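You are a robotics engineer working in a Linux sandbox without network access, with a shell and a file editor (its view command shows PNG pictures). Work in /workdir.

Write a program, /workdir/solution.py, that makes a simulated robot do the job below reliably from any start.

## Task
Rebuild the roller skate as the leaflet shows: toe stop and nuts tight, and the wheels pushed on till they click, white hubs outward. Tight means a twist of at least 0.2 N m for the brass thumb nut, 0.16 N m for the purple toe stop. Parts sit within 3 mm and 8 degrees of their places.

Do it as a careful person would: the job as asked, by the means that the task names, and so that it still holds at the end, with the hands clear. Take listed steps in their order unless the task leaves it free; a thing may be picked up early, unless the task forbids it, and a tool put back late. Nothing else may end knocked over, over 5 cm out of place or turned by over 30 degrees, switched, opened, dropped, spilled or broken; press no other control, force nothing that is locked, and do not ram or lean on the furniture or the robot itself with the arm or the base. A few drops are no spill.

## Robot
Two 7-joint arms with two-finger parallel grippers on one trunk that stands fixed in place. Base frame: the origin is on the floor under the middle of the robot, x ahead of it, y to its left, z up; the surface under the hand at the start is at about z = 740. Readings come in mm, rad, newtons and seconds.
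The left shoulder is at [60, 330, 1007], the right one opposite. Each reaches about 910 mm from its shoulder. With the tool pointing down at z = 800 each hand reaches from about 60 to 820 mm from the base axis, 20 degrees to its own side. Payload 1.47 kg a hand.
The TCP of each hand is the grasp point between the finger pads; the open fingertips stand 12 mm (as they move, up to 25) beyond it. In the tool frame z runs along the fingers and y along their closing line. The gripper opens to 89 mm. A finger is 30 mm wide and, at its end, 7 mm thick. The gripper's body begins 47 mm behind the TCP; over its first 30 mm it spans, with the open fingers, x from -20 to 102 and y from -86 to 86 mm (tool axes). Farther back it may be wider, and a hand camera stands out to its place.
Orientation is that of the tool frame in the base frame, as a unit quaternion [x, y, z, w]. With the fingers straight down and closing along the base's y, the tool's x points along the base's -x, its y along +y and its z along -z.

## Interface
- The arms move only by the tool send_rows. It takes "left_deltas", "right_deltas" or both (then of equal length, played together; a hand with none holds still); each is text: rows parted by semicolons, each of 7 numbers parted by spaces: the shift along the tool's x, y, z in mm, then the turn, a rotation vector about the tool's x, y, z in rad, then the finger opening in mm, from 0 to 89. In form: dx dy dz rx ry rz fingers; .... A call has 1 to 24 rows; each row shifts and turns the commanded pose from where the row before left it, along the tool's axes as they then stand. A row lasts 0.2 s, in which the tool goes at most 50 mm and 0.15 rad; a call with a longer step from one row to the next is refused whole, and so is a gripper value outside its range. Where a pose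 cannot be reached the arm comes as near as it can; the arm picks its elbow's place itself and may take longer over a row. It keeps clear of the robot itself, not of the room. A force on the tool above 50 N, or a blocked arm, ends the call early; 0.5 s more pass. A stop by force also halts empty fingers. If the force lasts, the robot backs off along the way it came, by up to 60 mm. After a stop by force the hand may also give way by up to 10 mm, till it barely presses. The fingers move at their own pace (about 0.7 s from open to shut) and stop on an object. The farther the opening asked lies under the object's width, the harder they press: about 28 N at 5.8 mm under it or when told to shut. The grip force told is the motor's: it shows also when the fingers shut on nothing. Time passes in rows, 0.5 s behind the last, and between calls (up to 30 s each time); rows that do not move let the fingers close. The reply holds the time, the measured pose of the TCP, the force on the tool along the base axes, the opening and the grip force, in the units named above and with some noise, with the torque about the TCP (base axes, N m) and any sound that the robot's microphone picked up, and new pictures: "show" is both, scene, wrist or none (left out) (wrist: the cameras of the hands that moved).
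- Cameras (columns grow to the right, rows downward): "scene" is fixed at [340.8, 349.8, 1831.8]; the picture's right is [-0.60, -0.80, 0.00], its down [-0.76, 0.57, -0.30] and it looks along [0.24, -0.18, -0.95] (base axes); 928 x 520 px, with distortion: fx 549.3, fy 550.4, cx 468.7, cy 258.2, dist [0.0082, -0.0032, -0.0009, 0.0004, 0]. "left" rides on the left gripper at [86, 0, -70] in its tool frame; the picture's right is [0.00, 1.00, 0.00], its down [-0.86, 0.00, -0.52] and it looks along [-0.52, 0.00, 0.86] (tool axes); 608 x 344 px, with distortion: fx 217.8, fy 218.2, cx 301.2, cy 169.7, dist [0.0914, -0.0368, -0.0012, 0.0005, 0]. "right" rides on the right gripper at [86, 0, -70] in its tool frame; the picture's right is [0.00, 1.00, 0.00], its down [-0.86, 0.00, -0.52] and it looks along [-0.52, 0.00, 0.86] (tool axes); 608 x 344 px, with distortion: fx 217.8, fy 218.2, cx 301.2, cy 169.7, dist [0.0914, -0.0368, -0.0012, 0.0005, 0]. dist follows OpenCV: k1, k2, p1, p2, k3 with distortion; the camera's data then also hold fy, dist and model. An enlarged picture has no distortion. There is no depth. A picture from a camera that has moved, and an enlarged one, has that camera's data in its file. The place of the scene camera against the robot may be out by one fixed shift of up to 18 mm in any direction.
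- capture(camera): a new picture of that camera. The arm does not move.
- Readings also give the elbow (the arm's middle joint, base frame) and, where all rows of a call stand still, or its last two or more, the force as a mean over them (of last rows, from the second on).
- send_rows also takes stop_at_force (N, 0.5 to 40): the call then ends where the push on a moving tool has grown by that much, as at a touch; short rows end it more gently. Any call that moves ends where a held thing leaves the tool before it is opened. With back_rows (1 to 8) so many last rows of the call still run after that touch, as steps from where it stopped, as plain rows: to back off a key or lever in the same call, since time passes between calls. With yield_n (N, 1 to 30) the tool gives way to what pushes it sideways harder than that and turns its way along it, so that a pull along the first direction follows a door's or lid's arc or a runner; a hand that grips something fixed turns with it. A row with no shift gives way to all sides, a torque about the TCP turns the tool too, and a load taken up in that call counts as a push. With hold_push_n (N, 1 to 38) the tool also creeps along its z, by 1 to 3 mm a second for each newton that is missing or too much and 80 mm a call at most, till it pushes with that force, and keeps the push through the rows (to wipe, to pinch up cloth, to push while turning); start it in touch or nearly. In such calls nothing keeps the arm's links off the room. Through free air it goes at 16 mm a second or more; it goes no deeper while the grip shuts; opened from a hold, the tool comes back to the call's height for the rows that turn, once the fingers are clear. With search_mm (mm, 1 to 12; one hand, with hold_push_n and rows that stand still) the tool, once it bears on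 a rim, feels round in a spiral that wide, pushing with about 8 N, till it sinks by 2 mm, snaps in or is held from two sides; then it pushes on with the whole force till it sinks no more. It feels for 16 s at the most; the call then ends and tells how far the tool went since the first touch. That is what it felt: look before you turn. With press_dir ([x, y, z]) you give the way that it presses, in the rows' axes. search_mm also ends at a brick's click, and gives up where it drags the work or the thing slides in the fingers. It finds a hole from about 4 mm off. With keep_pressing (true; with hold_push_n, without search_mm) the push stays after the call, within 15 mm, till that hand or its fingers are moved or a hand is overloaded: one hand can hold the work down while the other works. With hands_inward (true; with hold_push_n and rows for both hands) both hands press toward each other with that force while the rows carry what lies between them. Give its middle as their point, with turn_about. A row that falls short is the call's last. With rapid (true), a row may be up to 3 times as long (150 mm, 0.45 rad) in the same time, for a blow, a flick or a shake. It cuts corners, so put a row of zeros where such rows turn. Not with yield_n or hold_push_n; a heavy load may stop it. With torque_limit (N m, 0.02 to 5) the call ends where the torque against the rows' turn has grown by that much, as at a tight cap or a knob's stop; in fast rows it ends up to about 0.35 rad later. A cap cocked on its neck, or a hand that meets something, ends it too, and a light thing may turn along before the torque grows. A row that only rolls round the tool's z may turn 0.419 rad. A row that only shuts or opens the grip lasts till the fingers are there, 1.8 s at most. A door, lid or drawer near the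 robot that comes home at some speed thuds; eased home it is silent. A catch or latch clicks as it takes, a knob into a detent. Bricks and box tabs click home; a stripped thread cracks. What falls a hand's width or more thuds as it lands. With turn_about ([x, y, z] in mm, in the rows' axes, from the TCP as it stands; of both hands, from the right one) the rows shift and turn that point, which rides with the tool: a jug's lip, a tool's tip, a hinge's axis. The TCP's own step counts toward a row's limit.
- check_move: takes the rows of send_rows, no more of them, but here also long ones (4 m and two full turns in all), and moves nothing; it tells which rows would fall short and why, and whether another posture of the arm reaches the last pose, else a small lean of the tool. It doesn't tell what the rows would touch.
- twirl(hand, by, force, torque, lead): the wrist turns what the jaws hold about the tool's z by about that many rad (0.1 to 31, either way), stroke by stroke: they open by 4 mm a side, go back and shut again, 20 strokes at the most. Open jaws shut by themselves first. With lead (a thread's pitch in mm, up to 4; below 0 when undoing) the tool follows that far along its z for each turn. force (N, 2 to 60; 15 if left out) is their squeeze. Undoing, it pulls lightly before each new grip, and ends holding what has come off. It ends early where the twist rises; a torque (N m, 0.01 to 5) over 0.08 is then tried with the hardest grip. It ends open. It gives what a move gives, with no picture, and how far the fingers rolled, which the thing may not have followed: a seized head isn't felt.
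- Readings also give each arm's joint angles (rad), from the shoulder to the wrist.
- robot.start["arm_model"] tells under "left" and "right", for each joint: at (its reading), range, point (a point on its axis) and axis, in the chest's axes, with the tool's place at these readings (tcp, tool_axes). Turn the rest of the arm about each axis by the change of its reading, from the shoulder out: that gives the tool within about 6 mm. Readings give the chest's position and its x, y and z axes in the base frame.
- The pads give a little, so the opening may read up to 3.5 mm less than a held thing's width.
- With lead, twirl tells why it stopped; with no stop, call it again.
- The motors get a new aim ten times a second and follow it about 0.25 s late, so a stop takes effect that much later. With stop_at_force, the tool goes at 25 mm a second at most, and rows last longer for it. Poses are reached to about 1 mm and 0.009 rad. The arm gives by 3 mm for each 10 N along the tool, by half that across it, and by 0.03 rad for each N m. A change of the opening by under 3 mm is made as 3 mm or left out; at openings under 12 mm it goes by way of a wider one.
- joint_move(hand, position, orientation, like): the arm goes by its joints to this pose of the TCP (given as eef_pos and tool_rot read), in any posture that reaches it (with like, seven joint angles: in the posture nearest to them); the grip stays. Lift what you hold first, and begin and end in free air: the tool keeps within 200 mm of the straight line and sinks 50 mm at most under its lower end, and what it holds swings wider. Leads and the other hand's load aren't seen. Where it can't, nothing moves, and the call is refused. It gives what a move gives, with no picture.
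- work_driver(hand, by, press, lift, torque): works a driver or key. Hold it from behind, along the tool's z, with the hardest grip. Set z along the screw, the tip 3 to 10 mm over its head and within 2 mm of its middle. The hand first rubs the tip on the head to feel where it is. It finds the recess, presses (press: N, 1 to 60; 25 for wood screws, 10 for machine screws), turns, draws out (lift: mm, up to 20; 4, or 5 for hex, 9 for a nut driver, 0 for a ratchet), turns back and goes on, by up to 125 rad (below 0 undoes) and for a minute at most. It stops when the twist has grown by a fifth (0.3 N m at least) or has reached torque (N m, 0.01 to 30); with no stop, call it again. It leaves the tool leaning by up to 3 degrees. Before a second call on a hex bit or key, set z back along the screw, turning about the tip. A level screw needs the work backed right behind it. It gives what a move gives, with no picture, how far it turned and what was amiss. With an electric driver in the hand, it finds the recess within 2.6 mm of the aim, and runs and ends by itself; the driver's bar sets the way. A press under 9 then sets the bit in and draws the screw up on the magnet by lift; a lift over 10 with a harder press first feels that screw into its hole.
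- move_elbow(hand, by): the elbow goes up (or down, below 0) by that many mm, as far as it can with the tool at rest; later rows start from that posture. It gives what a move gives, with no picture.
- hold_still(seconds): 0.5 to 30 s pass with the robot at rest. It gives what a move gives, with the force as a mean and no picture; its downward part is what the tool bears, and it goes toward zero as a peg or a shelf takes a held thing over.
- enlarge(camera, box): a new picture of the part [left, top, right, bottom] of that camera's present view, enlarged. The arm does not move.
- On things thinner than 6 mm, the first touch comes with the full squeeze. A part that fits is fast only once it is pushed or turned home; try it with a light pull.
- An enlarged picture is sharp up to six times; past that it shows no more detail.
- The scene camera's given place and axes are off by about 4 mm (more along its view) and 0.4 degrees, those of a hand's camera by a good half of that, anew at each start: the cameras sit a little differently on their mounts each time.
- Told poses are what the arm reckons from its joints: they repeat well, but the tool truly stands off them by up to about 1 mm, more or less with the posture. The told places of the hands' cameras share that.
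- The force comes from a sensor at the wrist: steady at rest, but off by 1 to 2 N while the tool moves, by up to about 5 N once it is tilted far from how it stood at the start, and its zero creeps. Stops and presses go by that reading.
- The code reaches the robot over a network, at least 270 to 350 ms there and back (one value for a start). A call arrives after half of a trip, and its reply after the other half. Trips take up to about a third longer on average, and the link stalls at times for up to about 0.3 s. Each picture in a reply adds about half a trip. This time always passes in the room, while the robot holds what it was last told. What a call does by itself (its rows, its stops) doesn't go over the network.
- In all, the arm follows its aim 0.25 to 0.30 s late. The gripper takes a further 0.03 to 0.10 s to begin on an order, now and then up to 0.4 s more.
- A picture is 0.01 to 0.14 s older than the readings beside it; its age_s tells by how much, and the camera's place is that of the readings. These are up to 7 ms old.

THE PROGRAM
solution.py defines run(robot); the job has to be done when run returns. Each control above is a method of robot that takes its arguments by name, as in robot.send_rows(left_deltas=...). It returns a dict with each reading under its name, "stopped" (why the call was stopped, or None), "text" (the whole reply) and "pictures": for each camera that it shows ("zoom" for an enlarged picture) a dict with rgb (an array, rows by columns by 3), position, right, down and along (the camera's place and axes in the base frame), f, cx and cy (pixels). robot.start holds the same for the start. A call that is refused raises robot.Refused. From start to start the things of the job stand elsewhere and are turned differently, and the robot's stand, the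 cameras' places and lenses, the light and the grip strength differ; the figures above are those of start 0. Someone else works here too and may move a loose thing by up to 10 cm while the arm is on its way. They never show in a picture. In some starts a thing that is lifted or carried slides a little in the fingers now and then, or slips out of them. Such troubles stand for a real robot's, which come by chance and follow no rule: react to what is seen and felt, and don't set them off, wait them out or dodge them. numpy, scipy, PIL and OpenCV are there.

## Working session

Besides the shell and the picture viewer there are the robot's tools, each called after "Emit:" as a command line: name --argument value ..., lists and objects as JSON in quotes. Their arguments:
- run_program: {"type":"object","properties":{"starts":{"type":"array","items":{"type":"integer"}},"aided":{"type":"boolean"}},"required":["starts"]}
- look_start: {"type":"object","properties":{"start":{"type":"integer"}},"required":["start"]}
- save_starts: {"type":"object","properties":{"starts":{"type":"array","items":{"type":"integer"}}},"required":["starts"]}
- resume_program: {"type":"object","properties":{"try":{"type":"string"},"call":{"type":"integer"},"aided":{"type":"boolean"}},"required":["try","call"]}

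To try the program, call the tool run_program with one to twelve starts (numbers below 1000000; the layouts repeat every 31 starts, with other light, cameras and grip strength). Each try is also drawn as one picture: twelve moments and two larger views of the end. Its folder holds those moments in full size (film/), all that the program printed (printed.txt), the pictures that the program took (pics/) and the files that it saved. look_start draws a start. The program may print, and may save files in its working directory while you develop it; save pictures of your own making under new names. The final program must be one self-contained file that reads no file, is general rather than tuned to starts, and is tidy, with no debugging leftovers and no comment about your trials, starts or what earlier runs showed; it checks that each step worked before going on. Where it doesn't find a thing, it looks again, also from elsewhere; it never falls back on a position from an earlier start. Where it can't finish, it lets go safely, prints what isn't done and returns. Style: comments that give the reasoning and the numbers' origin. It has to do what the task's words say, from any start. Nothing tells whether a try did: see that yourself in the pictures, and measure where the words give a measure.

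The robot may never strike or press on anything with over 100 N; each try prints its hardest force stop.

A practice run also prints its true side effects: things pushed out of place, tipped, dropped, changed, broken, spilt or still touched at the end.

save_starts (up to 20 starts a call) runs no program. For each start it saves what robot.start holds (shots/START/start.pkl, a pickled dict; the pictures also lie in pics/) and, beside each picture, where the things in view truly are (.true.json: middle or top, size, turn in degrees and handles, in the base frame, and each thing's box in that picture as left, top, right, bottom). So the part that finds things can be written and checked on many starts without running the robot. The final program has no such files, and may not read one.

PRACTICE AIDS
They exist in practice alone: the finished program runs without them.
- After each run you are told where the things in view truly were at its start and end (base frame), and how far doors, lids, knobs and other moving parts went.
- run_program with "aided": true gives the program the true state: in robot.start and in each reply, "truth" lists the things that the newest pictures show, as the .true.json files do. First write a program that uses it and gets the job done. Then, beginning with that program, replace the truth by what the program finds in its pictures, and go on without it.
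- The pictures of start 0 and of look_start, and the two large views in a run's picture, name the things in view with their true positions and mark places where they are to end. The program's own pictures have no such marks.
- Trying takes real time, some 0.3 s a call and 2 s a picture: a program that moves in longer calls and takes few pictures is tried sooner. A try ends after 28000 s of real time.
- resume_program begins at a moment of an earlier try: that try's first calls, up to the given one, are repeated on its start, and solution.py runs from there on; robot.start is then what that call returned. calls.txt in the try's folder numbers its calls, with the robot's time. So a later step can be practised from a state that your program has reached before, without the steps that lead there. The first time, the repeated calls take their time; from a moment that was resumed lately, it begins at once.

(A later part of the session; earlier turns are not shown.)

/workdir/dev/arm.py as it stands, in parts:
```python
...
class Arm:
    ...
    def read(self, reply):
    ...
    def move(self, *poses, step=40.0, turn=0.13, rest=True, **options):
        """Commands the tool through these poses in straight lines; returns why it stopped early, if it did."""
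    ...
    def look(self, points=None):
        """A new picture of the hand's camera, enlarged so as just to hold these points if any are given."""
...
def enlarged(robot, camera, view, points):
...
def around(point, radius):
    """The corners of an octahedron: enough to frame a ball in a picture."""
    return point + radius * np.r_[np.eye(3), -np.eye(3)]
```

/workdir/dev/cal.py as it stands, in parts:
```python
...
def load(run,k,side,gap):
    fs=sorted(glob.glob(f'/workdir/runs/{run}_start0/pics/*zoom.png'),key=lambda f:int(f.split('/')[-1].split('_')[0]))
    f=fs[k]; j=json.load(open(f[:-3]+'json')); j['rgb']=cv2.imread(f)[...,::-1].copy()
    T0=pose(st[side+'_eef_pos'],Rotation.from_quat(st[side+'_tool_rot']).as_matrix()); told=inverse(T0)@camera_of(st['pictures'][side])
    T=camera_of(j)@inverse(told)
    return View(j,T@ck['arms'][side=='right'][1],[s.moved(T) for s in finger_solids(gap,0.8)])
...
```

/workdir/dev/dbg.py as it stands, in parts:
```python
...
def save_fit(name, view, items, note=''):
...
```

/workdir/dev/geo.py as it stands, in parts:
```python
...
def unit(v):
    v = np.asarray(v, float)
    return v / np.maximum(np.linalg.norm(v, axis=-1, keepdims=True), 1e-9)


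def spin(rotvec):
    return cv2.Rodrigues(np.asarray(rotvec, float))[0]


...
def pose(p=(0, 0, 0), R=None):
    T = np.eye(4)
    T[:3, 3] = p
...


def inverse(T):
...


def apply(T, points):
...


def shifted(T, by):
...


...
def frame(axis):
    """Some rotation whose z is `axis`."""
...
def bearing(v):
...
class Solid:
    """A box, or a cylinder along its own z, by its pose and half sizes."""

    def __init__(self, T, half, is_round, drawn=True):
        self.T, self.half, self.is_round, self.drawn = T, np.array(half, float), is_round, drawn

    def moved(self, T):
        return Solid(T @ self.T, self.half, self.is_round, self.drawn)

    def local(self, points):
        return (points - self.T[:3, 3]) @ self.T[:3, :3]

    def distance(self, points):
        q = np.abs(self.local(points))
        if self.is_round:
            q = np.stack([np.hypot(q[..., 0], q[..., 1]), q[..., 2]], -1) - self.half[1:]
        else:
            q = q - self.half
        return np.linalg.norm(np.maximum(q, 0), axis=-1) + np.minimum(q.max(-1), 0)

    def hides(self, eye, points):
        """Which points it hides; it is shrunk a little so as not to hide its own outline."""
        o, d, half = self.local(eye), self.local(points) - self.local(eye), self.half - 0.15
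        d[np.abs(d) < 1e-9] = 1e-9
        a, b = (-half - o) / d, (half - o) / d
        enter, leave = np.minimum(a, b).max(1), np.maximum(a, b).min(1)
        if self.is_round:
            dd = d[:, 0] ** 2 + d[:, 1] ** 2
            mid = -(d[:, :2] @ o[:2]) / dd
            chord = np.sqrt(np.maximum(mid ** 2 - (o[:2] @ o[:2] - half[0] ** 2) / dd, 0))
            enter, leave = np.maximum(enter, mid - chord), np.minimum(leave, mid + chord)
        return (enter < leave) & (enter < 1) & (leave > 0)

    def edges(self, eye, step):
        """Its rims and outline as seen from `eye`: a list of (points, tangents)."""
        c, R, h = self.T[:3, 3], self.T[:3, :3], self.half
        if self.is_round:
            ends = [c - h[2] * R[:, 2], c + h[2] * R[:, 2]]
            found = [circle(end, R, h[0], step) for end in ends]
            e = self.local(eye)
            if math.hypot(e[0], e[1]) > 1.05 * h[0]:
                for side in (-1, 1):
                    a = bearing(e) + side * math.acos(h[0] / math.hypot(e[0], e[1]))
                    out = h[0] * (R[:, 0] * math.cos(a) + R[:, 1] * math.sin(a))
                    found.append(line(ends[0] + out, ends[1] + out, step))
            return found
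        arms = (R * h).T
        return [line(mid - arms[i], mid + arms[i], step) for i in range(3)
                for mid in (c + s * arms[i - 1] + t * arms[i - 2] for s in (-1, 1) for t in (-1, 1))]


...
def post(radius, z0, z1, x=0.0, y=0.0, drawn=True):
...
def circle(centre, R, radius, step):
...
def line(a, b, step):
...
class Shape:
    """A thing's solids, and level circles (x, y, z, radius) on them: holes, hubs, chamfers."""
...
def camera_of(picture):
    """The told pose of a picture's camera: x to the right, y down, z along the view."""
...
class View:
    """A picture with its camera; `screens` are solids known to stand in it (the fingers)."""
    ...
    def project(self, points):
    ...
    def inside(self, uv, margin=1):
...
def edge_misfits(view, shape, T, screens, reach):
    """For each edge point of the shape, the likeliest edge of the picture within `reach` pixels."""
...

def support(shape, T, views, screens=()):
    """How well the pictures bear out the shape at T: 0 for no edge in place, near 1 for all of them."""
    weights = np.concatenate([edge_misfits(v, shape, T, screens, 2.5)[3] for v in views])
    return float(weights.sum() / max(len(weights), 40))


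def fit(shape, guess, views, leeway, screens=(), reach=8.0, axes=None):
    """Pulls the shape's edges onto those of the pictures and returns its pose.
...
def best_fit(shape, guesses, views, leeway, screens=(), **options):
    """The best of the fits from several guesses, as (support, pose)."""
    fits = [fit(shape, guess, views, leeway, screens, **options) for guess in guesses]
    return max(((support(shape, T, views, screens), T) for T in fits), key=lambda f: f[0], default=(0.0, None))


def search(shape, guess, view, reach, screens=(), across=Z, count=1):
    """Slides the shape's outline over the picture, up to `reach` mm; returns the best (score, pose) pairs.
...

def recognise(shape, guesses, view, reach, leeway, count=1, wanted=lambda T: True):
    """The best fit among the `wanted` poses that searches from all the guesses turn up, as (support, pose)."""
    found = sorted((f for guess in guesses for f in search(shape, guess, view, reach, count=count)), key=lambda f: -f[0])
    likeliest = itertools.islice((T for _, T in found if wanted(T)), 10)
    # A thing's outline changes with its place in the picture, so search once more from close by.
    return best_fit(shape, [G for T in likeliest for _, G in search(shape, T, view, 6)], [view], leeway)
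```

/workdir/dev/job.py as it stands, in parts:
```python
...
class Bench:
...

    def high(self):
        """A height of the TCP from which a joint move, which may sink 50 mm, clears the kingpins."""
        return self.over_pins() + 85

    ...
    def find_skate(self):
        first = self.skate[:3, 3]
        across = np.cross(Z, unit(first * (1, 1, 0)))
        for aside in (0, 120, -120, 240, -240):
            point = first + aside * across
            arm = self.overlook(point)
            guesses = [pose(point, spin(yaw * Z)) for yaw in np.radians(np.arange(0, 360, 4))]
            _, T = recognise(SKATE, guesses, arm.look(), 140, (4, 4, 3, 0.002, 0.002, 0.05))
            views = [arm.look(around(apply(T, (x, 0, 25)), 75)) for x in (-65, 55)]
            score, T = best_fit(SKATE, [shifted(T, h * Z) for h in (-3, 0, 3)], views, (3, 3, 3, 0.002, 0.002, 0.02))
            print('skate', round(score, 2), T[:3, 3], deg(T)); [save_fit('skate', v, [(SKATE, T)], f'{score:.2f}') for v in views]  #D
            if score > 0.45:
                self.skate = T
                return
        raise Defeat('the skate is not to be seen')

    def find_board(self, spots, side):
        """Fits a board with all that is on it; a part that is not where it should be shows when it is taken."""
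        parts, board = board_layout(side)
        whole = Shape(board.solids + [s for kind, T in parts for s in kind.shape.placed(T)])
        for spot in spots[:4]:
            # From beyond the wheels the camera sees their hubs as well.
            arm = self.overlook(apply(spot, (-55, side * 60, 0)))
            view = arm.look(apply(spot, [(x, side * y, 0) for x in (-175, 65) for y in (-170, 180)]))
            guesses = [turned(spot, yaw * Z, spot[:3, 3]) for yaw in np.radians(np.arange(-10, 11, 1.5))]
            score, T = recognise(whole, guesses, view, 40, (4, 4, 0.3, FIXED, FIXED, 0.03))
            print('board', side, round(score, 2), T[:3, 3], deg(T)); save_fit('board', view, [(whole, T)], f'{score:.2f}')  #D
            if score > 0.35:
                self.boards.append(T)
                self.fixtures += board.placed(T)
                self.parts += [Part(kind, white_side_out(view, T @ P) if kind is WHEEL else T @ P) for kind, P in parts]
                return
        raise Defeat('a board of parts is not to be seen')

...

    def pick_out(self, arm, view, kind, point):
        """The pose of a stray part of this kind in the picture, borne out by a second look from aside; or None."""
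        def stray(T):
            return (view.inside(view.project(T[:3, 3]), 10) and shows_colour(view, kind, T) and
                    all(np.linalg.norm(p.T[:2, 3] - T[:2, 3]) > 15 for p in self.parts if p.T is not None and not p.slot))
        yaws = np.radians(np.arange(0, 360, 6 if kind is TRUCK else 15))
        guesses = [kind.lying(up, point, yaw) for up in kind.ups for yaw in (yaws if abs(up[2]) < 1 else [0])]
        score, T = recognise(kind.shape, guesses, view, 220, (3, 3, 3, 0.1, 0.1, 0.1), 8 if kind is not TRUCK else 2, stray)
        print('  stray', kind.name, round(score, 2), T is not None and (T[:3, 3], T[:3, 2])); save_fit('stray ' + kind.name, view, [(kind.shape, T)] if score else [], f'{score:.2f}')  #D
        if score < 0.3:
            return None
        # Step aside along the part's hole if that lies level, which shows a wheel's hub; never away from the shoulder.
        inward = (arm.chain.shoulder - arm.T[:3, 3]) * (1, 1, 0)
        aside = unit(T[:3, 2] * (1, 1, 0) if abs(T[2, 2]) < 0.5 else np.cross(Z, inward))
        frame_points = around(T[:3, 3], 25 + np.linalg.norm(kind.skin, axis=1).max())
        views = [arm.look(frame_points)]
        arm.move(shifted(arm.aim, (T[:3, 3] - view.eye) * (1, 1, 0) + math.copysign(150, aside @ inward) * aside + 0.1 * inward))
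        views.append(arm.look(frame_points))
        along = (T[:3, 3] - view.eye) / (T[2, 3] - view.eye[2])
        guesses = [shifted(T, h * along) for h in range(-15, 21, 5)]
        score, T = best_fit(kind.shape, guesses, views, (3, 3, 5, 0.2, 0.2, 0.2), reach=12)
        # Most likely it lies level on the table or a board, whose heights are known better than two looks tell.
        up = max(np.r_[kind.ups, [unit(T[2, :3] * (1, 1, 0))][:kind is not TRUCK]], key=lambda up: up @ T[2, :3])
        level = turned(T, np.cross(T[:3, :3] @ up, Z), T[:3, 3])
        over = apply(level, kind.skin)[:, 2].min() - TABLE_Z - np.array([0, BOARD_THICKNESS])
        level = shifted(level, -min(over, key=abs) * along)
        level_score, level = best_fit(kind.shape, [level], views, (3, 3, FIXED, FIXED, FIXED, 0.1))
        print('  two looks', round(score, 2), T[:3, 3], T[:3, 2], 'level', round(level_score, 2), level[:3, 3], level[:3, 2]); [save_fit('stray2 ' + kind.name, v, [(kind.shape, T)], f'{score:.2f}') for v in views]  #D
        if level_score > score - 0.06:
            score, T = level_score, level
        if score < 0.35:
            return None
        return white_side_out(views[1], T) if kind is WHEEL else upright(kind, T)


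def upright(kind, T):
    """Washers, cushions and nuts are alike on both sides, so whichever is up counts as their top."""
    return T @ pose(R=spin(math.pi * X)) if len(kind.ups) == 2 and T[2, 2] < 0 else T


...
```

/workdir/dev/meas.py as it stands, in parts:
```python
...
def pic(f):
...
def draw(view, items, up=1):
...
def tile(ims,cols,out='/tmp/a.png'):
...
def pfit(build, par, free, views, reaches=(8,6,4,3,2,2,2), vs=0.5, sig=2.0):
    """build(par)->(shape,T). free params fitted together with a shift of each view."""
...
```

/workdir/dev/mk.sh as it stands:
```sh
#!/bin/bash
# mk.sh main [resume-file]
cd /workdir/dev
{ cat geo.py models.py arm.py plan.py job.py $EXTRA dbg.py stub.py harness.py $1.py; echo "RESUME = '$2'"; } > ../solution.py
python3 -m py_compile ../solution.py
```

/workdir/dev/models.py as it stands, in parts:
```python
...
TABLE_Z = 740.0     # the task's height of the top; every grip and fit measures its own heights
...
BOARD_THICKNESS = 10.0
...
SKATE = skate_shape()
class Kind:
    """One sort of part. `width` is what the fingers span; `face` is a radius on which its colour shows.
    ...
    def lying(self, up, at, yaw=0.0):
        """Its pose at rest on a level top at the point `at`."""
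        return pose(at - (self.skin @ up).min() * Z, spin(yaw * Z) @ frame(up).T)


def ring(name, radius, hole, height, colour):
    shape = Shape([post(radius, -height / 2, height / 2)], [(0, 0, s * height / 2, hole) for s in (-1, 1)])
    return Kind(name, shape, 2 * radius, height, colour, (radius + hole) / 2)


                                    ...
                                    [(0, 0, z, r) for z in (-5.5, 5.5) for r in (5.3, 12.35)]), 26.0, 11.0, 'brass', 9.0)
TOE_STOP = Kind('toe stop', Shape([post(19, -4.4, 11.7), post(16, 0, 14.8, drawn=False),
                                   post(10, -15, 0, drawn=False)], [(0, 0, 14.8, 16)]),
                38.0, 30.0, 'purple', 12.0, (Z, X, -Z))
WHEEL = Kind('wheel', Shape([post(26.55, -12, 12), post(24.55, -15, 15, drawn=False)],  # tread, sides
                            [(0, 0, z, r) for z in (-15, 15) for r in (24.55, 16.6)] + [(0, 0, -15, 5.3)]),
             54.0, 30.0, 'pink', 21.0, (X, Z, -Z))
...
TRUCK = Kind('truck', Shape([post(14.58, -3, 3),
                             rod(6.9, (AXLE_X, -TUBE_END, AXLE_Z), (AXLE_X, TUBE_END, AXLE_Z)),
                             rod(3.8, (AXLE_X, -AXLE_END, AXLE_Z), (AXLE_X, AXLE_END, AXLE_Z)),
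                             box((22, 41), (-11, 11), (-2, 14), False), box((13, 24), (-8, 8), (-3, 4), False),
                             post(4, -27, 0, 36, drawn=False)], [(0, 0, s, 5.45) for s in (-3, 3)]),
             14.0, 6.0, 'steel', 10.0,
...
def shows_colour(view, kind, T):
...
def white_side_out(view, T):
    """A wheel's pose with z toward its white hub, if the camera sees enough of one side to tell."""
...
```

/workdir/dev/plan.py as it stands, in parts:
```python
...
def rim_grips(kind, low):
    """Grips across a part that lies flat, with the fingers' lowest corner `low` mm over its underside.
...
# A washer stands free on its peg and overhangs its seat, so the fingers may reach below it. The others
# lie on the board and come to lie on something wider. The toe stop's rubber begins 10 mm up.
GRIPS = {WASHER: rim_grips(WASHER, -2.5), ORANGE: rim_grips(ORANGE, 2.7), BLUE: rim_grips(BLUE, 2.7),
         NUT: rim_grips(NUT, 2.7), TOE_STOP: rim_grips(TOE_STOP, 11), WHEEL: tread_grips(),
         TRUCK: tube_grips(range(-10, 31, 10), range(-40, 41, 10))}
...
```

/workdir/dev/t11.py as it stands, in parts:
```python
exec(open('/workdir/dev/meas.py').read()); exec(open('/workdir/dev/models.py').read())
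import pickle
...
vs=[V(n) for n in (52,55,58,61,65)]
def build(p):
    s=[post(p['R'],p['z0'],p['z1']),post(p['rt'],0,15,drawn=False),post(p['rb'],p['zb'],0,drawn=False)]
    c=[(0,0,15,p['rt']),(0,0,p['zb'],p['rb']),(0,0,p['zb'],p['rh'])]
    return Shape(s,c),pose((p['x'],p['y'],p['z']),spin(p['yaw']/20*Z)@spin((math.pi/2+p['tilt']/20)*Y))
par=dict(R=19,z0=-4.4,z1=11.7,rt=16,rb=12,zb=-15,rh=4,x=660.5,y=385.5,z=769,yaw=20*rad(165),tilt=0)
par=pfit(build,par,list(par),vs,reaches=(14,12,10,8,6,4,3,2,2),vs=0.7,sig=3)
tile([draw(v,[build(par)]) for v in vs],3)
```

View /tmp/a.png

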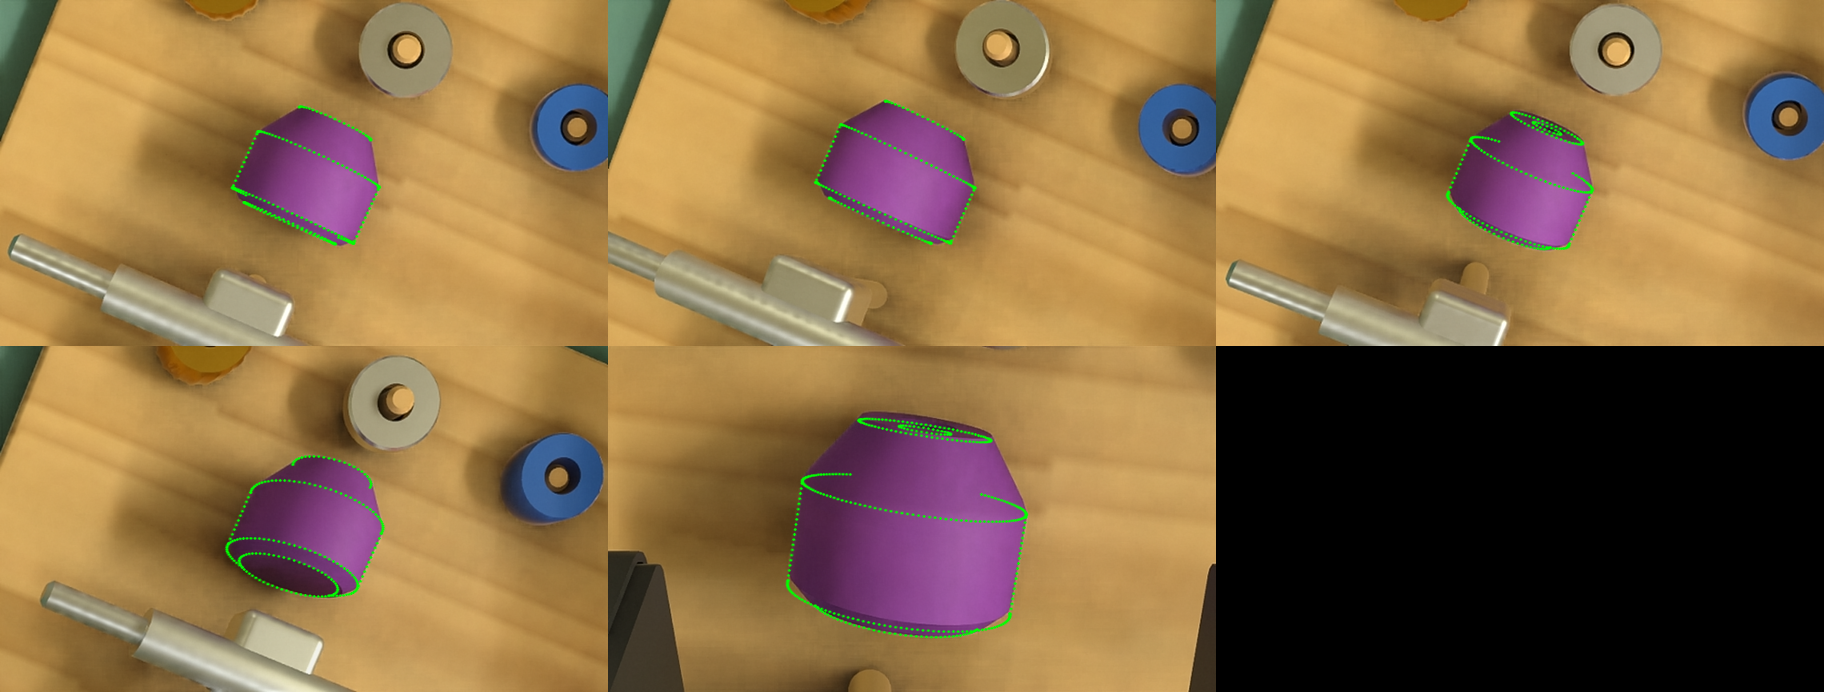

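```bash
cd /workdir/dev; grep -h -A14 '"toe stop"\|purple' ../shots/*/pics/*.true.json | head -30; python3 - <<'EOF'
import json,glob
for f in glob.glob('/workdir/shots/*/pics/*.true.json'):
    for t in json.load(open(f))['things']:
        if 'toe' in t['name']: print(f,t); break
EOF
python3 - <<'EOF'
import re
s=open('geo.py').read()
s=s.replace('''    """A box, or a cylinder along its own z, by its pose and half sizes."""

    def __init__(self, T, half, is_round, drawn=True):
        self.T, self.half, self.is_round, self.drawn = T, np.array(half, float), is_round, drawn

    def moved(self, T):
        return Solid(T @ self.T, self.half, self.is_round, self.drawn)
''','''    """A box, or a cylinder along its own z, by its pose and half sizes.

    A cylinder with a `taper` narrows downward by so many mm a mm; that counts in pictures, not for distances.
    """

    def __init__(self, T, half, is_round, drawn=True, taper=0.0):
        self.T, self.half, self.is_round, self.drawn, self.taper = T, np.array(half, float), is_round, drawn, taper

    def moved(self, T):
        return Solid(T @ self.T, self.half, self.is_round, self.drawn, self.taper)

    def radius(self, z):
        return self.half[0] - self.taper * (self.half[2] - z)
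''')
s=s.replace('''        return (enter < leave) & (enter < 1) & (leave > 0)
''','''        hit = (enter < leave) & (enter < 1) & (leave > 0)
        if self.taper:
            x, y, z = (o + np.linspace(enter, np.minimum(leave, 1), 9)[..., None] * d).T
            hit &= (np.hypot(x, y) < self.radius(z) - 0.15).any(1)
        return hit
''')
s=s.replace('''            ends = [c - h[2] * R[:, 2], c + h[2] * R[:, 2]]
            found = [circle(end, R, h[0], step) for end in ends]
            e = self.local(eye)
            if math.hypot(e[0], e[1]) > 1.05 * h[0]:
                for side in (-1, 1):
                    a = bearing(e) + side * math.acos(h[0] / math.hypot(e[0], e[1]))
                    out = h[0] * (R[:, 0] * math.cos(a) + R[:, 1] * math.sin(a))
                    found.append(line(ends[0] + out, ends[1] + out, step))
            return found
''','''            ends = [(c + z * R[:, 2], self.radius(z)) for z in (-h[2], h[2])]
            found = [circle(end, R, radius, step) for end, radius in ends]
            e = self.local(eye)
            cosine = self.radius(e[2]) / max(math.hypot(e[0], e[1]), 1e-9)
            if abs(cosine) < 0.95:
                for a in (bearing(e) - math.acos(cosine), bearing(e) + math.acos(cosine)):
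                    out = R[:, 0] * math.cos(a) + R[:, 1] * math.sin(a)
                    found.append(line(*(end + radius * out for end, radius in ends), step))
            return found
''')
s=s.replace('''def support(shape, T, views, screens=()):
    """How well the pictures bear out the shape at T: 0 for no edge in place, near 1 for all of them."""
    weights = np.concatenate([edge_misfits(v, shape, T, screens, 2.5)[3] for v in views])
    return float(weights.sum() / max(len(weights), 40))


''','')
s=s.replace('''    """The best of the fits from several guesses, as (support, pose)."""
    fits = [fit(shape, guess, views, leeway, screens, **options) for guess in guesses]
    return max(((support(shape, T, views, screens), T) for T in fits), key=lambda f: f[0], default=(0.0, None))
''','''    """The best of the fits from several guesses, as (support, pose). Support is 0 for no edge in place, 1 for all."""
    best, most = (0.0, None), -np.inf
    for guess in guesses:
        T = fit(shape, guess, views, leeway, screens, **options)
        weights = np.concatenate([edge_misfits(view, shape, T, screens, 2.5)[3] for view in views])
        evidence = (weights - 0.25).sum()  # the sum, so that a pose gains nothing by showing fewer edges
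        if evidence > most:
            best, most = (float(weights.sum() / max(len(weights), 40)), T), evidence
    return best
''')
open('geo.py','w').write(s)
EOF
grep -n "support(" *.py | head
sed -i 's/^def build(p):/def build0(p):/' t11.py
cat >> t11.py <<'EOF'
EOF
python3 - <<'EOF'
s=open('/workdir/dev/t11.py').read()
s=s[:s.index('def build0')]+'''def build(p):
    s=[post(p['R'],p['z0'],p['z1']),post(p['rt'],0,16,drawn=False),Solid(pose((0,0,(p['zb']+p['z0'])/2)),(p['R'],p['R'],(p['z0']-p['zb'])/2),True,True,(p['R']-p['rb'])/(p['z0']-p['zb']))]
    c=[(0,0,16,p['rt']),(0,0,p['zb'],p['rh'])]
    return Shape(s,c),pose((p['x'],p['y'],p['z']),spin(p['yaw']/20*Z)@spin((math.pi/2+p['tilt']/20)*Y))
par=dict(R=19,z0=-4,z1=13,rt=16,rb=11,zb=-16,rh=4.3,x=662.5,y=384.6,z=769,yaw=56.32,tilt=0)
par=pfit(build,par,list(par),vs,reaches=(6,4,3,2,2),vs=0.7,sig=3)
tile([draw(v,[build(par)]) for v in vs],3)
'''
open('/workdir/dev/t11.py','w').write(s)
EOF
python3 t11.py
```

```text
cal.py:13:        sh=make(p); return np.mean([support(sh,fit(sh,T,[v],lee,sc,reach=4),[v],sc) for v,T,sc in cases])
cal.py:26:        F=fit(sh,T,[v],(3,3,3,FIXED,FIXED,0.05),sc); print(F[:3,3]-T[:3,3],support(sh,F,[v],sc))
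e4.py:18:    print('calib', arm.name, sc, support(shape, T, [view]), arm.camera_error)
e4.py:25:    print('locate', kind.name, sc, support(kind.shape, T, [view]), T[:3, 3])
e4.py:51:    print('held moved', (inverse(arm.T @ held) @ T)[:3, 3], deg(inverse(arm.T @ held) @ T), support(kind.shape, T, [view]), 'pin', apply(S, (x, 0, KINGPIN_TOP)), support(SKATE, S, [view], kind.shape.placed(T)))
ex.py:16:    T = max(fits, key=lambda T: support(shape, T, [view]))
ex.py:18:    print('calib', arm.name, support(shape, T, [view]), arm.camera_error)
ex.py:28:    print('locate', kind.name, round(sc, 2), round(support(kind.shape, T, [view]), 2), T[:3, 3], deg(T), *mount(arm, view))
ex.py:58:    print('held moved', (inverse(arm.T @ held) @ T)[:3, 3], deg(inverse(arm.T @ held) @ T), round(support(kind.shape, T, [view]), 2), 'pin', apply(S, (x, 0, top_z)), round(support(SKATE, S, [view], kind.shape.placed(T)), 2), *mount(arm, view))
t2.py:12:            T=fit(sh,T,[v],[3,3,3,1e-4,1e-4,1e-4],reach=10); res.append((support(sh,T,[v]),T)); print(d,round(sc,2),round(res[-1][0],3),-(T[:3,3]-T0[:3,3])@T0[:3,:3])
R=18.85(±0.07) z0=-3.63(±0.11) z1=13.11(±0.09) rt=15.70(±0.14) rb=10.92(±0.10) zb=-15.10(±0.11) rh=5.21(±0.23) x=663.38(±0.32) y=384.33(±0.32) z=768.63(±0.86) yaw=56.23(±0.05) tilt=-0.11(±0.07)
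view shifts [[0.19, -0.1, 0.05], [-0.35, 0.19, -0.01], [-0.43, -0.24, 0.19], [0.34, -0.26, 0.29], [0.19, 0.43, -0.51]] support 0.48028950505304924
```

View /tmp/a.png

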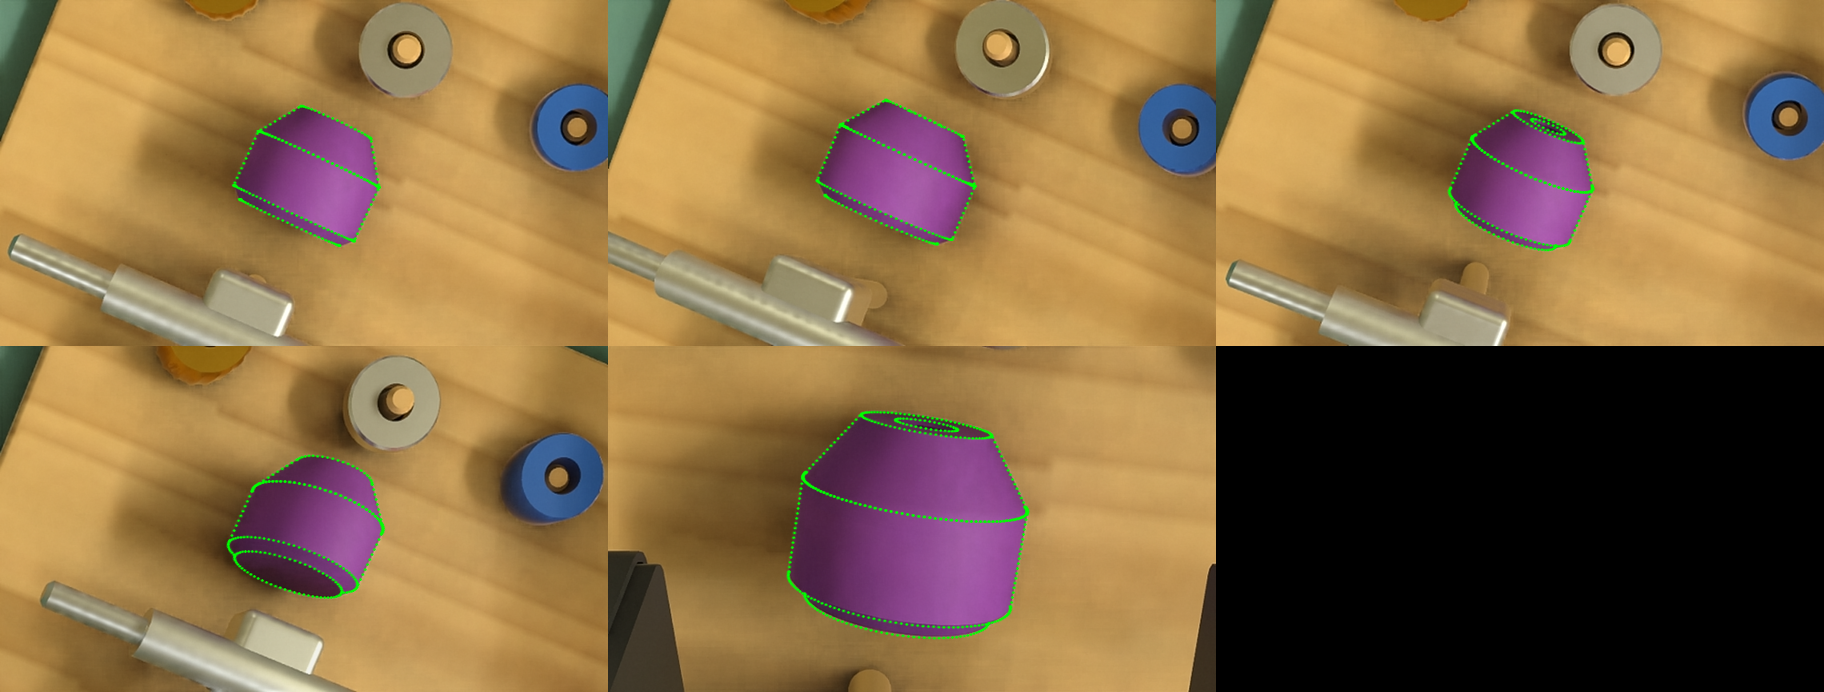

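```bash
cd /workdir/dev; python3 - <<'EOF'
s=open('models.py').read()
a=s.index("TOE_STOP = Kind("); b=s.index("WHEEL = Kind(")
s=s[:a]+'''TOE_STOP = Kind('toe stop', Shape([post(19, -4, 12.6), post(15.8, 0, 15.5, drawn=False),  # rubber, chamfer, cone
                                   Solid(pose((0, 0, -9.75)), (19, 19, 5.75), True, taper=0.7)],
                                  [(0, 0, 15.5, 15.8), (0, 0, -15.5, 5.0)]),
                38.0, 31.0, 'purple', 12.0, (Z, X, -Z))
'''+s[b:]
open('models.py','w').write(s)
s=open('plan.py').read()
s=s.replace("The toe stop's rubber begins 10 mm up.","The toe stop's cone ends 11.5 mm up.").replace("rim_grips(TOE_STOP, 11)","rim_grips(TOE_STOP, 12)")
open('plan.py','w').write(s)
s=open('job.py').read()
s=s.replace('''        over = apply(level, kind.skin)[:, 2].min() - TABLE_Z - np.array([0, BOARD_THICKNESS])
        level = shifted(level, -min(over, key=abs) * along)
''','''        level = shifted(level, (self.top_under(T[:3, 3]) - apply(level, kind.skin)[:, 2].min()) * along)
''')
s=s.replace('''    def high(self):''','''    def top_under(self, point):
        on_board = any(s.distance(np.r_[point[:2], TABLE_Z + 1]) < 0 for s in self.fixtures)
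        return TABLE_Z + BOARD_THICKNESS * on_board

    def high(self):''')
open('job.py','w').write(s)
EOF
cat > t12.py <<'EOF'
exec(open('/workdir/dev/meas.py').read()); exec(open('/workdir/dev/models.py').read())
import pickle,time
ims=[]
for run,ns,pt in (('021_start1',(29,),(524,76,750)),('021_start1',(51,57,70),(660,390,750))):
  st=pickle.load(open(f'/workdir/runs/{run}/ck26.pkl','rb')); mount=st['arms'][0][1]
  told=inverse(pose(st['start']['left_eef_pos'],Rotation.from_quat(st['start']['left_tool_rot']).as_matrix()))@camera_of(st['start']['pictures']['left'])
  for n in ns:
    p=pic(f'/workdir/runs/{run}/pics/{n:03d}_zoom.png'); view=View(p,camera_of(p)@inverse(told)@mount)
    kind=TOE_STOP; t=time.time()
    yaws = np.radians(np.arange(0, 360, 15))
    guesses = [kind.lying(up, np.array(pt), yaw) for up in kind.ups for yaw in (yaws if abs(up[2]) < 1 else [0])]
    score, T = recognise(kind.shape, guesses, view, 220, (3, 3, 3, 0.1, 0.1, 0.1), 8, lambda T: shows_colour(view,kind,T))
    print(n,score,T[:3,3],T[:3,2],time.time()-t); ims.append(draw(view,[(kind.shape,T)]))
tile(ims,2)
EOF
python3 t12.py
```

```text
29 0.6456853765141695 [524.71  76.12 764.5 ] [ 0. -0. -1.] 1.1659877300262451
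51 0.38897875352313943 [662.35 384.72 765.28] [ 0.02 -0.01  1.  ] 0.9256532192230225
57 0.5930242616122671 [661.7  385.42 765.41] [-0.09  0.02 -1.  ] 0.9671387672424316
70 0.4316649772296606 [660.82 386.18 765.52] [ 0.06 -0.08  1.  ] 0.9462685585021973
```

View /tmp/a.png

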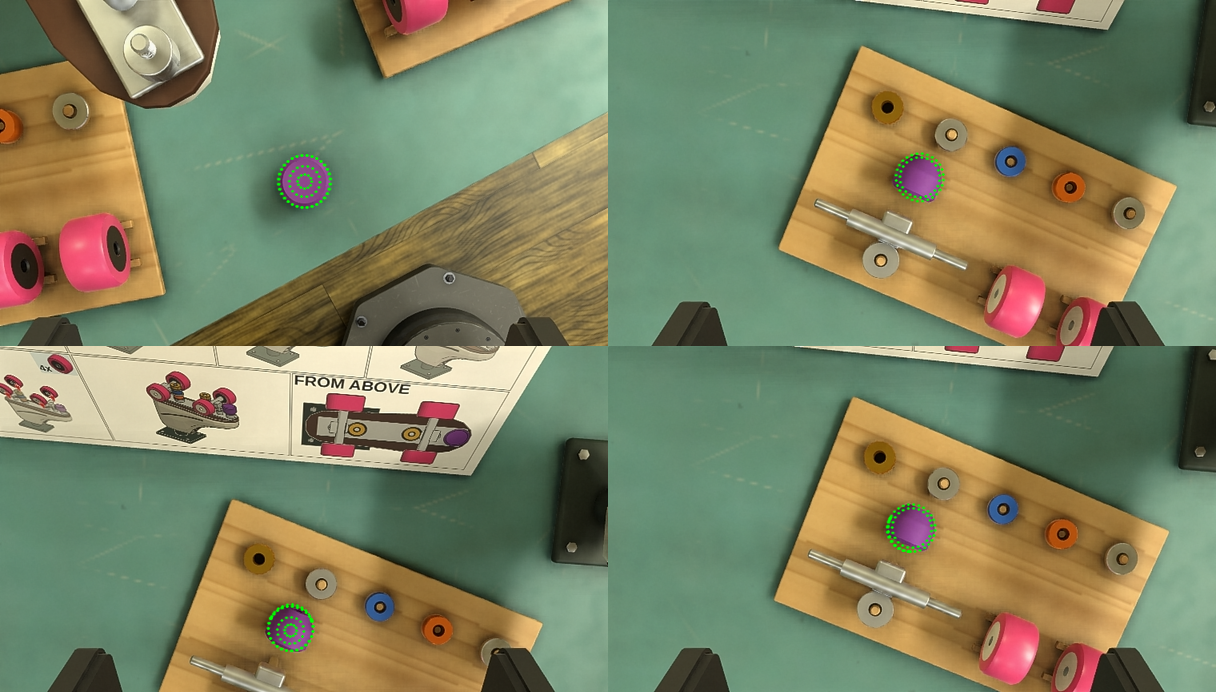

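```bash
cd /workdir/dev; python3 - <<'EOF'
s=open('geo.py').read()
a=s.index("def recognise(")
s=s[:a]+'''def recognise(shape, guesses, views, reach, leeway, count=1, wanted=lambda T: True):
    """The best fit among the `wanted` poses that searches in the first view turn up, as (support, pose)."""
    found = sorted((f for G in guesses for f in search(shape, G, views[0], reach, count=count)), key=lambda f: -f[0])
    likeliest = itertools.islice((T for _, T in found if wanted(T)), 12)
    # A thing's outline changes with its place in the picture, so search once more from close by.
    return best_fit(shape, [G for T in likeliest for _, G in search(shape, T, views[0], 6)], views, leeway)
'''
open('geo.py','w').write(s)
s=open('models.py').read()
s=s.replace('''        return pose(at - (self.skin @ up).min() * Z, spin(yaw * Z) @ frame(up).T)
''','''        return pose(at - (self.skin @ up).min() * Z, spin(yaw * Z) @ frame(up).T)

    def lies(self, at):
        """All its poses at rest there, close enough together that one of them fits."""
        yaws = np.radians(np.arange(0, 360, 6 if self is TRUCK else 15))
        return [self.lying(up, at, yaw) for up in self.ups for yaw in (yaws if self is TRUCK or abs(up[2]) < 1 else [0])]
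''')
open('models.py','w').write(s)
EOF
cat > t12.py <<'EOF'
exec(open('/workdir/dev/meas.py').read()); exec(open('/workdir/dev/models.py').read())
import pickle,time
ims=[]
run='021_start1'
st=pickle.load(open(f'/workdir/runs/{run}/ck26.pkl','rb')); mount=st['arms'][0][1]
told=inverse(pose(st['start']['left_eef_pos'],Rotation.from_quat(st['start']['left_tool_rot']).as_matrix()))@camera_of(st['start']['pictures']['left'])
def V(n):
    p=pic(f'/workdir/runs/{run}/pics/{n:03d}_zoom.png'); return View(p,camera_of(p)@inverse(told)@mount)
for ns,pt in (((30,33),(524,76,740)),((52,55),(660,386,750)),((58,61),(660,386,750))):
  for k in (1,2):
    views=[V(n) for n in ns[:k]]
    kind=TOE_STOP; t=time.time()
    score, T = recognise(kind.shape, kind.lies(np.array(pt)), views, 15, (3, 3, 1, 0.02, 0.02, 0.1))
    print(ns,score,T[:3,3],T[:3,2],time.time()-t); ims.append(draw(views[-1],[(kind.shape,T)]))
tile(ims,3)
EOF
python3 t12.py
```

```text
(30, 33) 0.8732359757596347 [524.56  75.9  755.6 ] [-0.  0.  1.] 0.5380487442016602
(30, 33) 0.8298689050034502 [524.93  75.79 754.74] [-0.02 -0.    1.  ] 0.8272969722747803
(52, 55) 0.29684994638812734 [661.05 385.15 765.87] [ 0. -0. -1.] 0.5293262004852295
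(52, 55) 0.27891234506397217 [647.87 406.6  768.75] [-0.97  0.25  0.03] 0.8174252510070801
(58, 61) 0.5936637608285799 [663.36 384.71 768.22] [-0.95  0.32  0.01] 0.5481319427490234
(58, 61) 0.5649305182996972 [662.97 384.51 767.19] [-0.95  0.32  0.01] 0.8894374370574951
```

View /tmp/a.png

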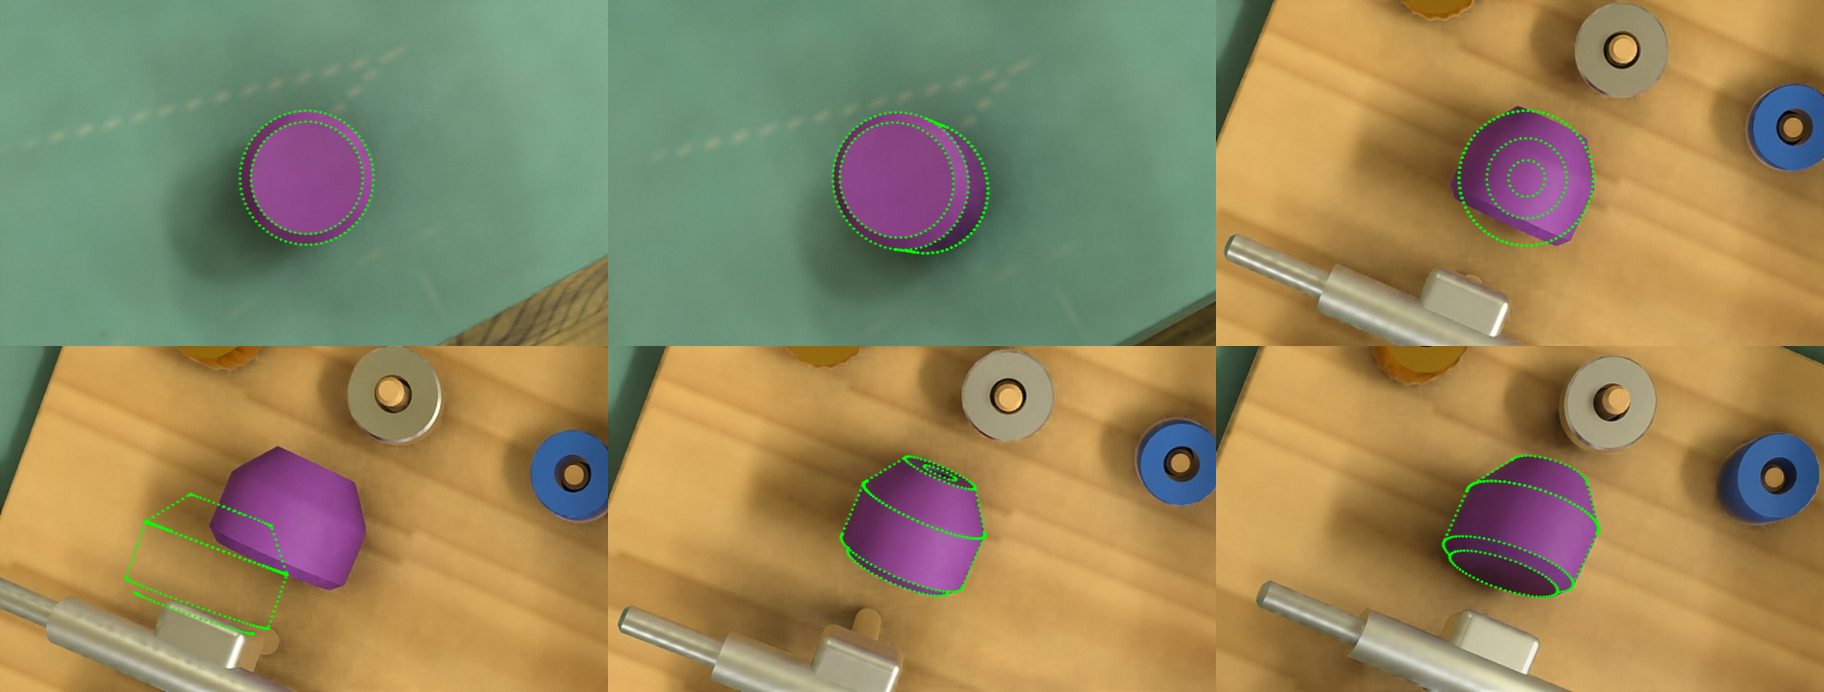

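```bash
cd /workdir/dev; python3 - <<'EOF'
s=open('models.py').read()
s=s.replace("np.arange(0, 360, 6 if self is TRUCK else 15))\n        return [self.lying","np.arange(0, 360, 6))\n        return [self.lying")
open('models.py','w').write(s)
EOF
sed -i 's/(3, 3, 1, 0.02, 0.02, 0.1))/(3, 3, 1, 0.02, 0.02, 0.1), 3, lambda T: shows_colour(views[0],kind,T))/; s/views, 15,/views, 8,/' t12.py; python3 t12.py
```

```text
(30, 33) 0.8733189814395633 [524.56  75.9  755.6 ] [-0.  0.  1.] 0.5670087337493896
(30, 33) 0.8298734853722114 [524.93  75.79 754.74] [-0.02 -0.    1.  ] 0.8475663661956787
(52, 55) 0.4838084381684436 [662.72 384.58 768.55] [-0.95  0.32  0.01] 0.5915243625640869
(52, 55) 0.4018609315617251 [663.17 384.52 768.22] [-0.95  0.31 -0.  ] 0.8256924152374268
(58, 61) 0.593687093945807 [663.36 384.72 768.22] [-0.95  0.32  0.01] 0.6615819931030273
(58, 61) 0.5648865284017807 [662.97 384.51 767.19] [-0.95  0.32  0.01] 0.8720872402191162
```

```bash
cd /workdir/dev; python3 - <<'EOF'
s=open('job.py').read()
a=s.index("    def pick_out("); b=s.index("def upright(")
s=s[:a]+'''    def pick_out(self, arm, view, kind, point):
        """The pose of a stray part of this kind in the picture, borne out by two enlarged looks; or None."""
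        def stray(T):
            return (view.inside(view.project(T[:3, 3]), 10) and shows_colour(view, kind, T) and
                    all(np.linalg.norm(p.T[:2, 3] - T[:2, 3]) > 15 for p in self.parts if p.T is not None and not p.slot))
        score, T = recognise(kind.shape, kind.lies(point), [view], 220, (3, 3, 3, 0.1, 0.1, 0.1), 6, stray)
        print('  stray', kind.name, round(score, 2), T is not None and (T[:3, 3], T[:3, 2])); save_fit('stray ' + kind.name, view, [(kind.shape, T)] if score else [], f'{score:.2f}')  #D
        if score < 0.3:
            return None
        # How it lies shows only when enlarged. Most likely it rests on the table or a board, whose heights are known.
        along = (T[:3, 3] - view.eye) / (T[2, 3] - view.eye[2])
        top = self.top_under(T[:3, 3])
        lies = kind.lies(T[:3, 3] + (top - point[2]) * along - (T[2, 3] - point[2]) * Z)
        frame_points = around(T[:3, 3], 25 + np.linalg.norm(kind.skin, axis=1).max())
        level = (3, 3, 0.5) + (0.1 if kind is TRUCK else 0.01,) * 2 + (0.1,)
        views = [arm.look(frame_points)]
        _, T = recognise(kind.shape, lies, views, 9, level, 3, stray)
        if T is None:
            return None
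        # Step aside along the part's hole if that lies level, which shows a wheel's hub; never away from the shoulder.
        inward = (arm.chain.shoulder - arm.T[:3, 3]) * (1, 1, 0)
        aside = unit(T[:3, 2] * (1, 1, 0) if abs(T[2, 2]) < 0.5 else np.cross(Z, inward))
        arm.move(shifted(arm.aim, (T[:3, 3] - view.eye) * (1, 1, 0) + math.copysign(150, aside @ inward) * aside + 0.1 * inward))
        views.append(arm.look(frame_points))
        score, T = recognise(kind.shape, lies, views, 9, level, 3, stray)
        free = best_fit(kind.shape, [shifted(T, h * along) for h in range(0, 31, 5)], views, (3, 3, 5, 0.2, 0.2, 0.2), reach=12)
        print('  two looks', round(score, 2), T[:3, 3], T[:3, 2], 'free', round(free[0], 2), free[1][:3, 3], free[1][:3, 2]); [save_fit('stray2 ' + kind.name, v, [(kind.shape, T)], f'{score:.2f}') for v in views]  #D
        if free[0] > score + 0.08:  # it leans on something, or stands on a peg
            score, T = free
        if score < 0.33:
            return None
        return white_side_out(views[1], T) if kind is WHEEL else upright(kind, T)


'''+s[b:]
s=s.replace("recognise(SKATE, guesses, arm.look(), 140","recognise(SKATE, guesses, [arm.look()], 140").replace("recognise(whole, guesses, view, 40","recognise(whole, guesses, [view], 40")
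open('job.py','w').write(s)
EOF
./mk.sh main
```

```text
(no output)
```

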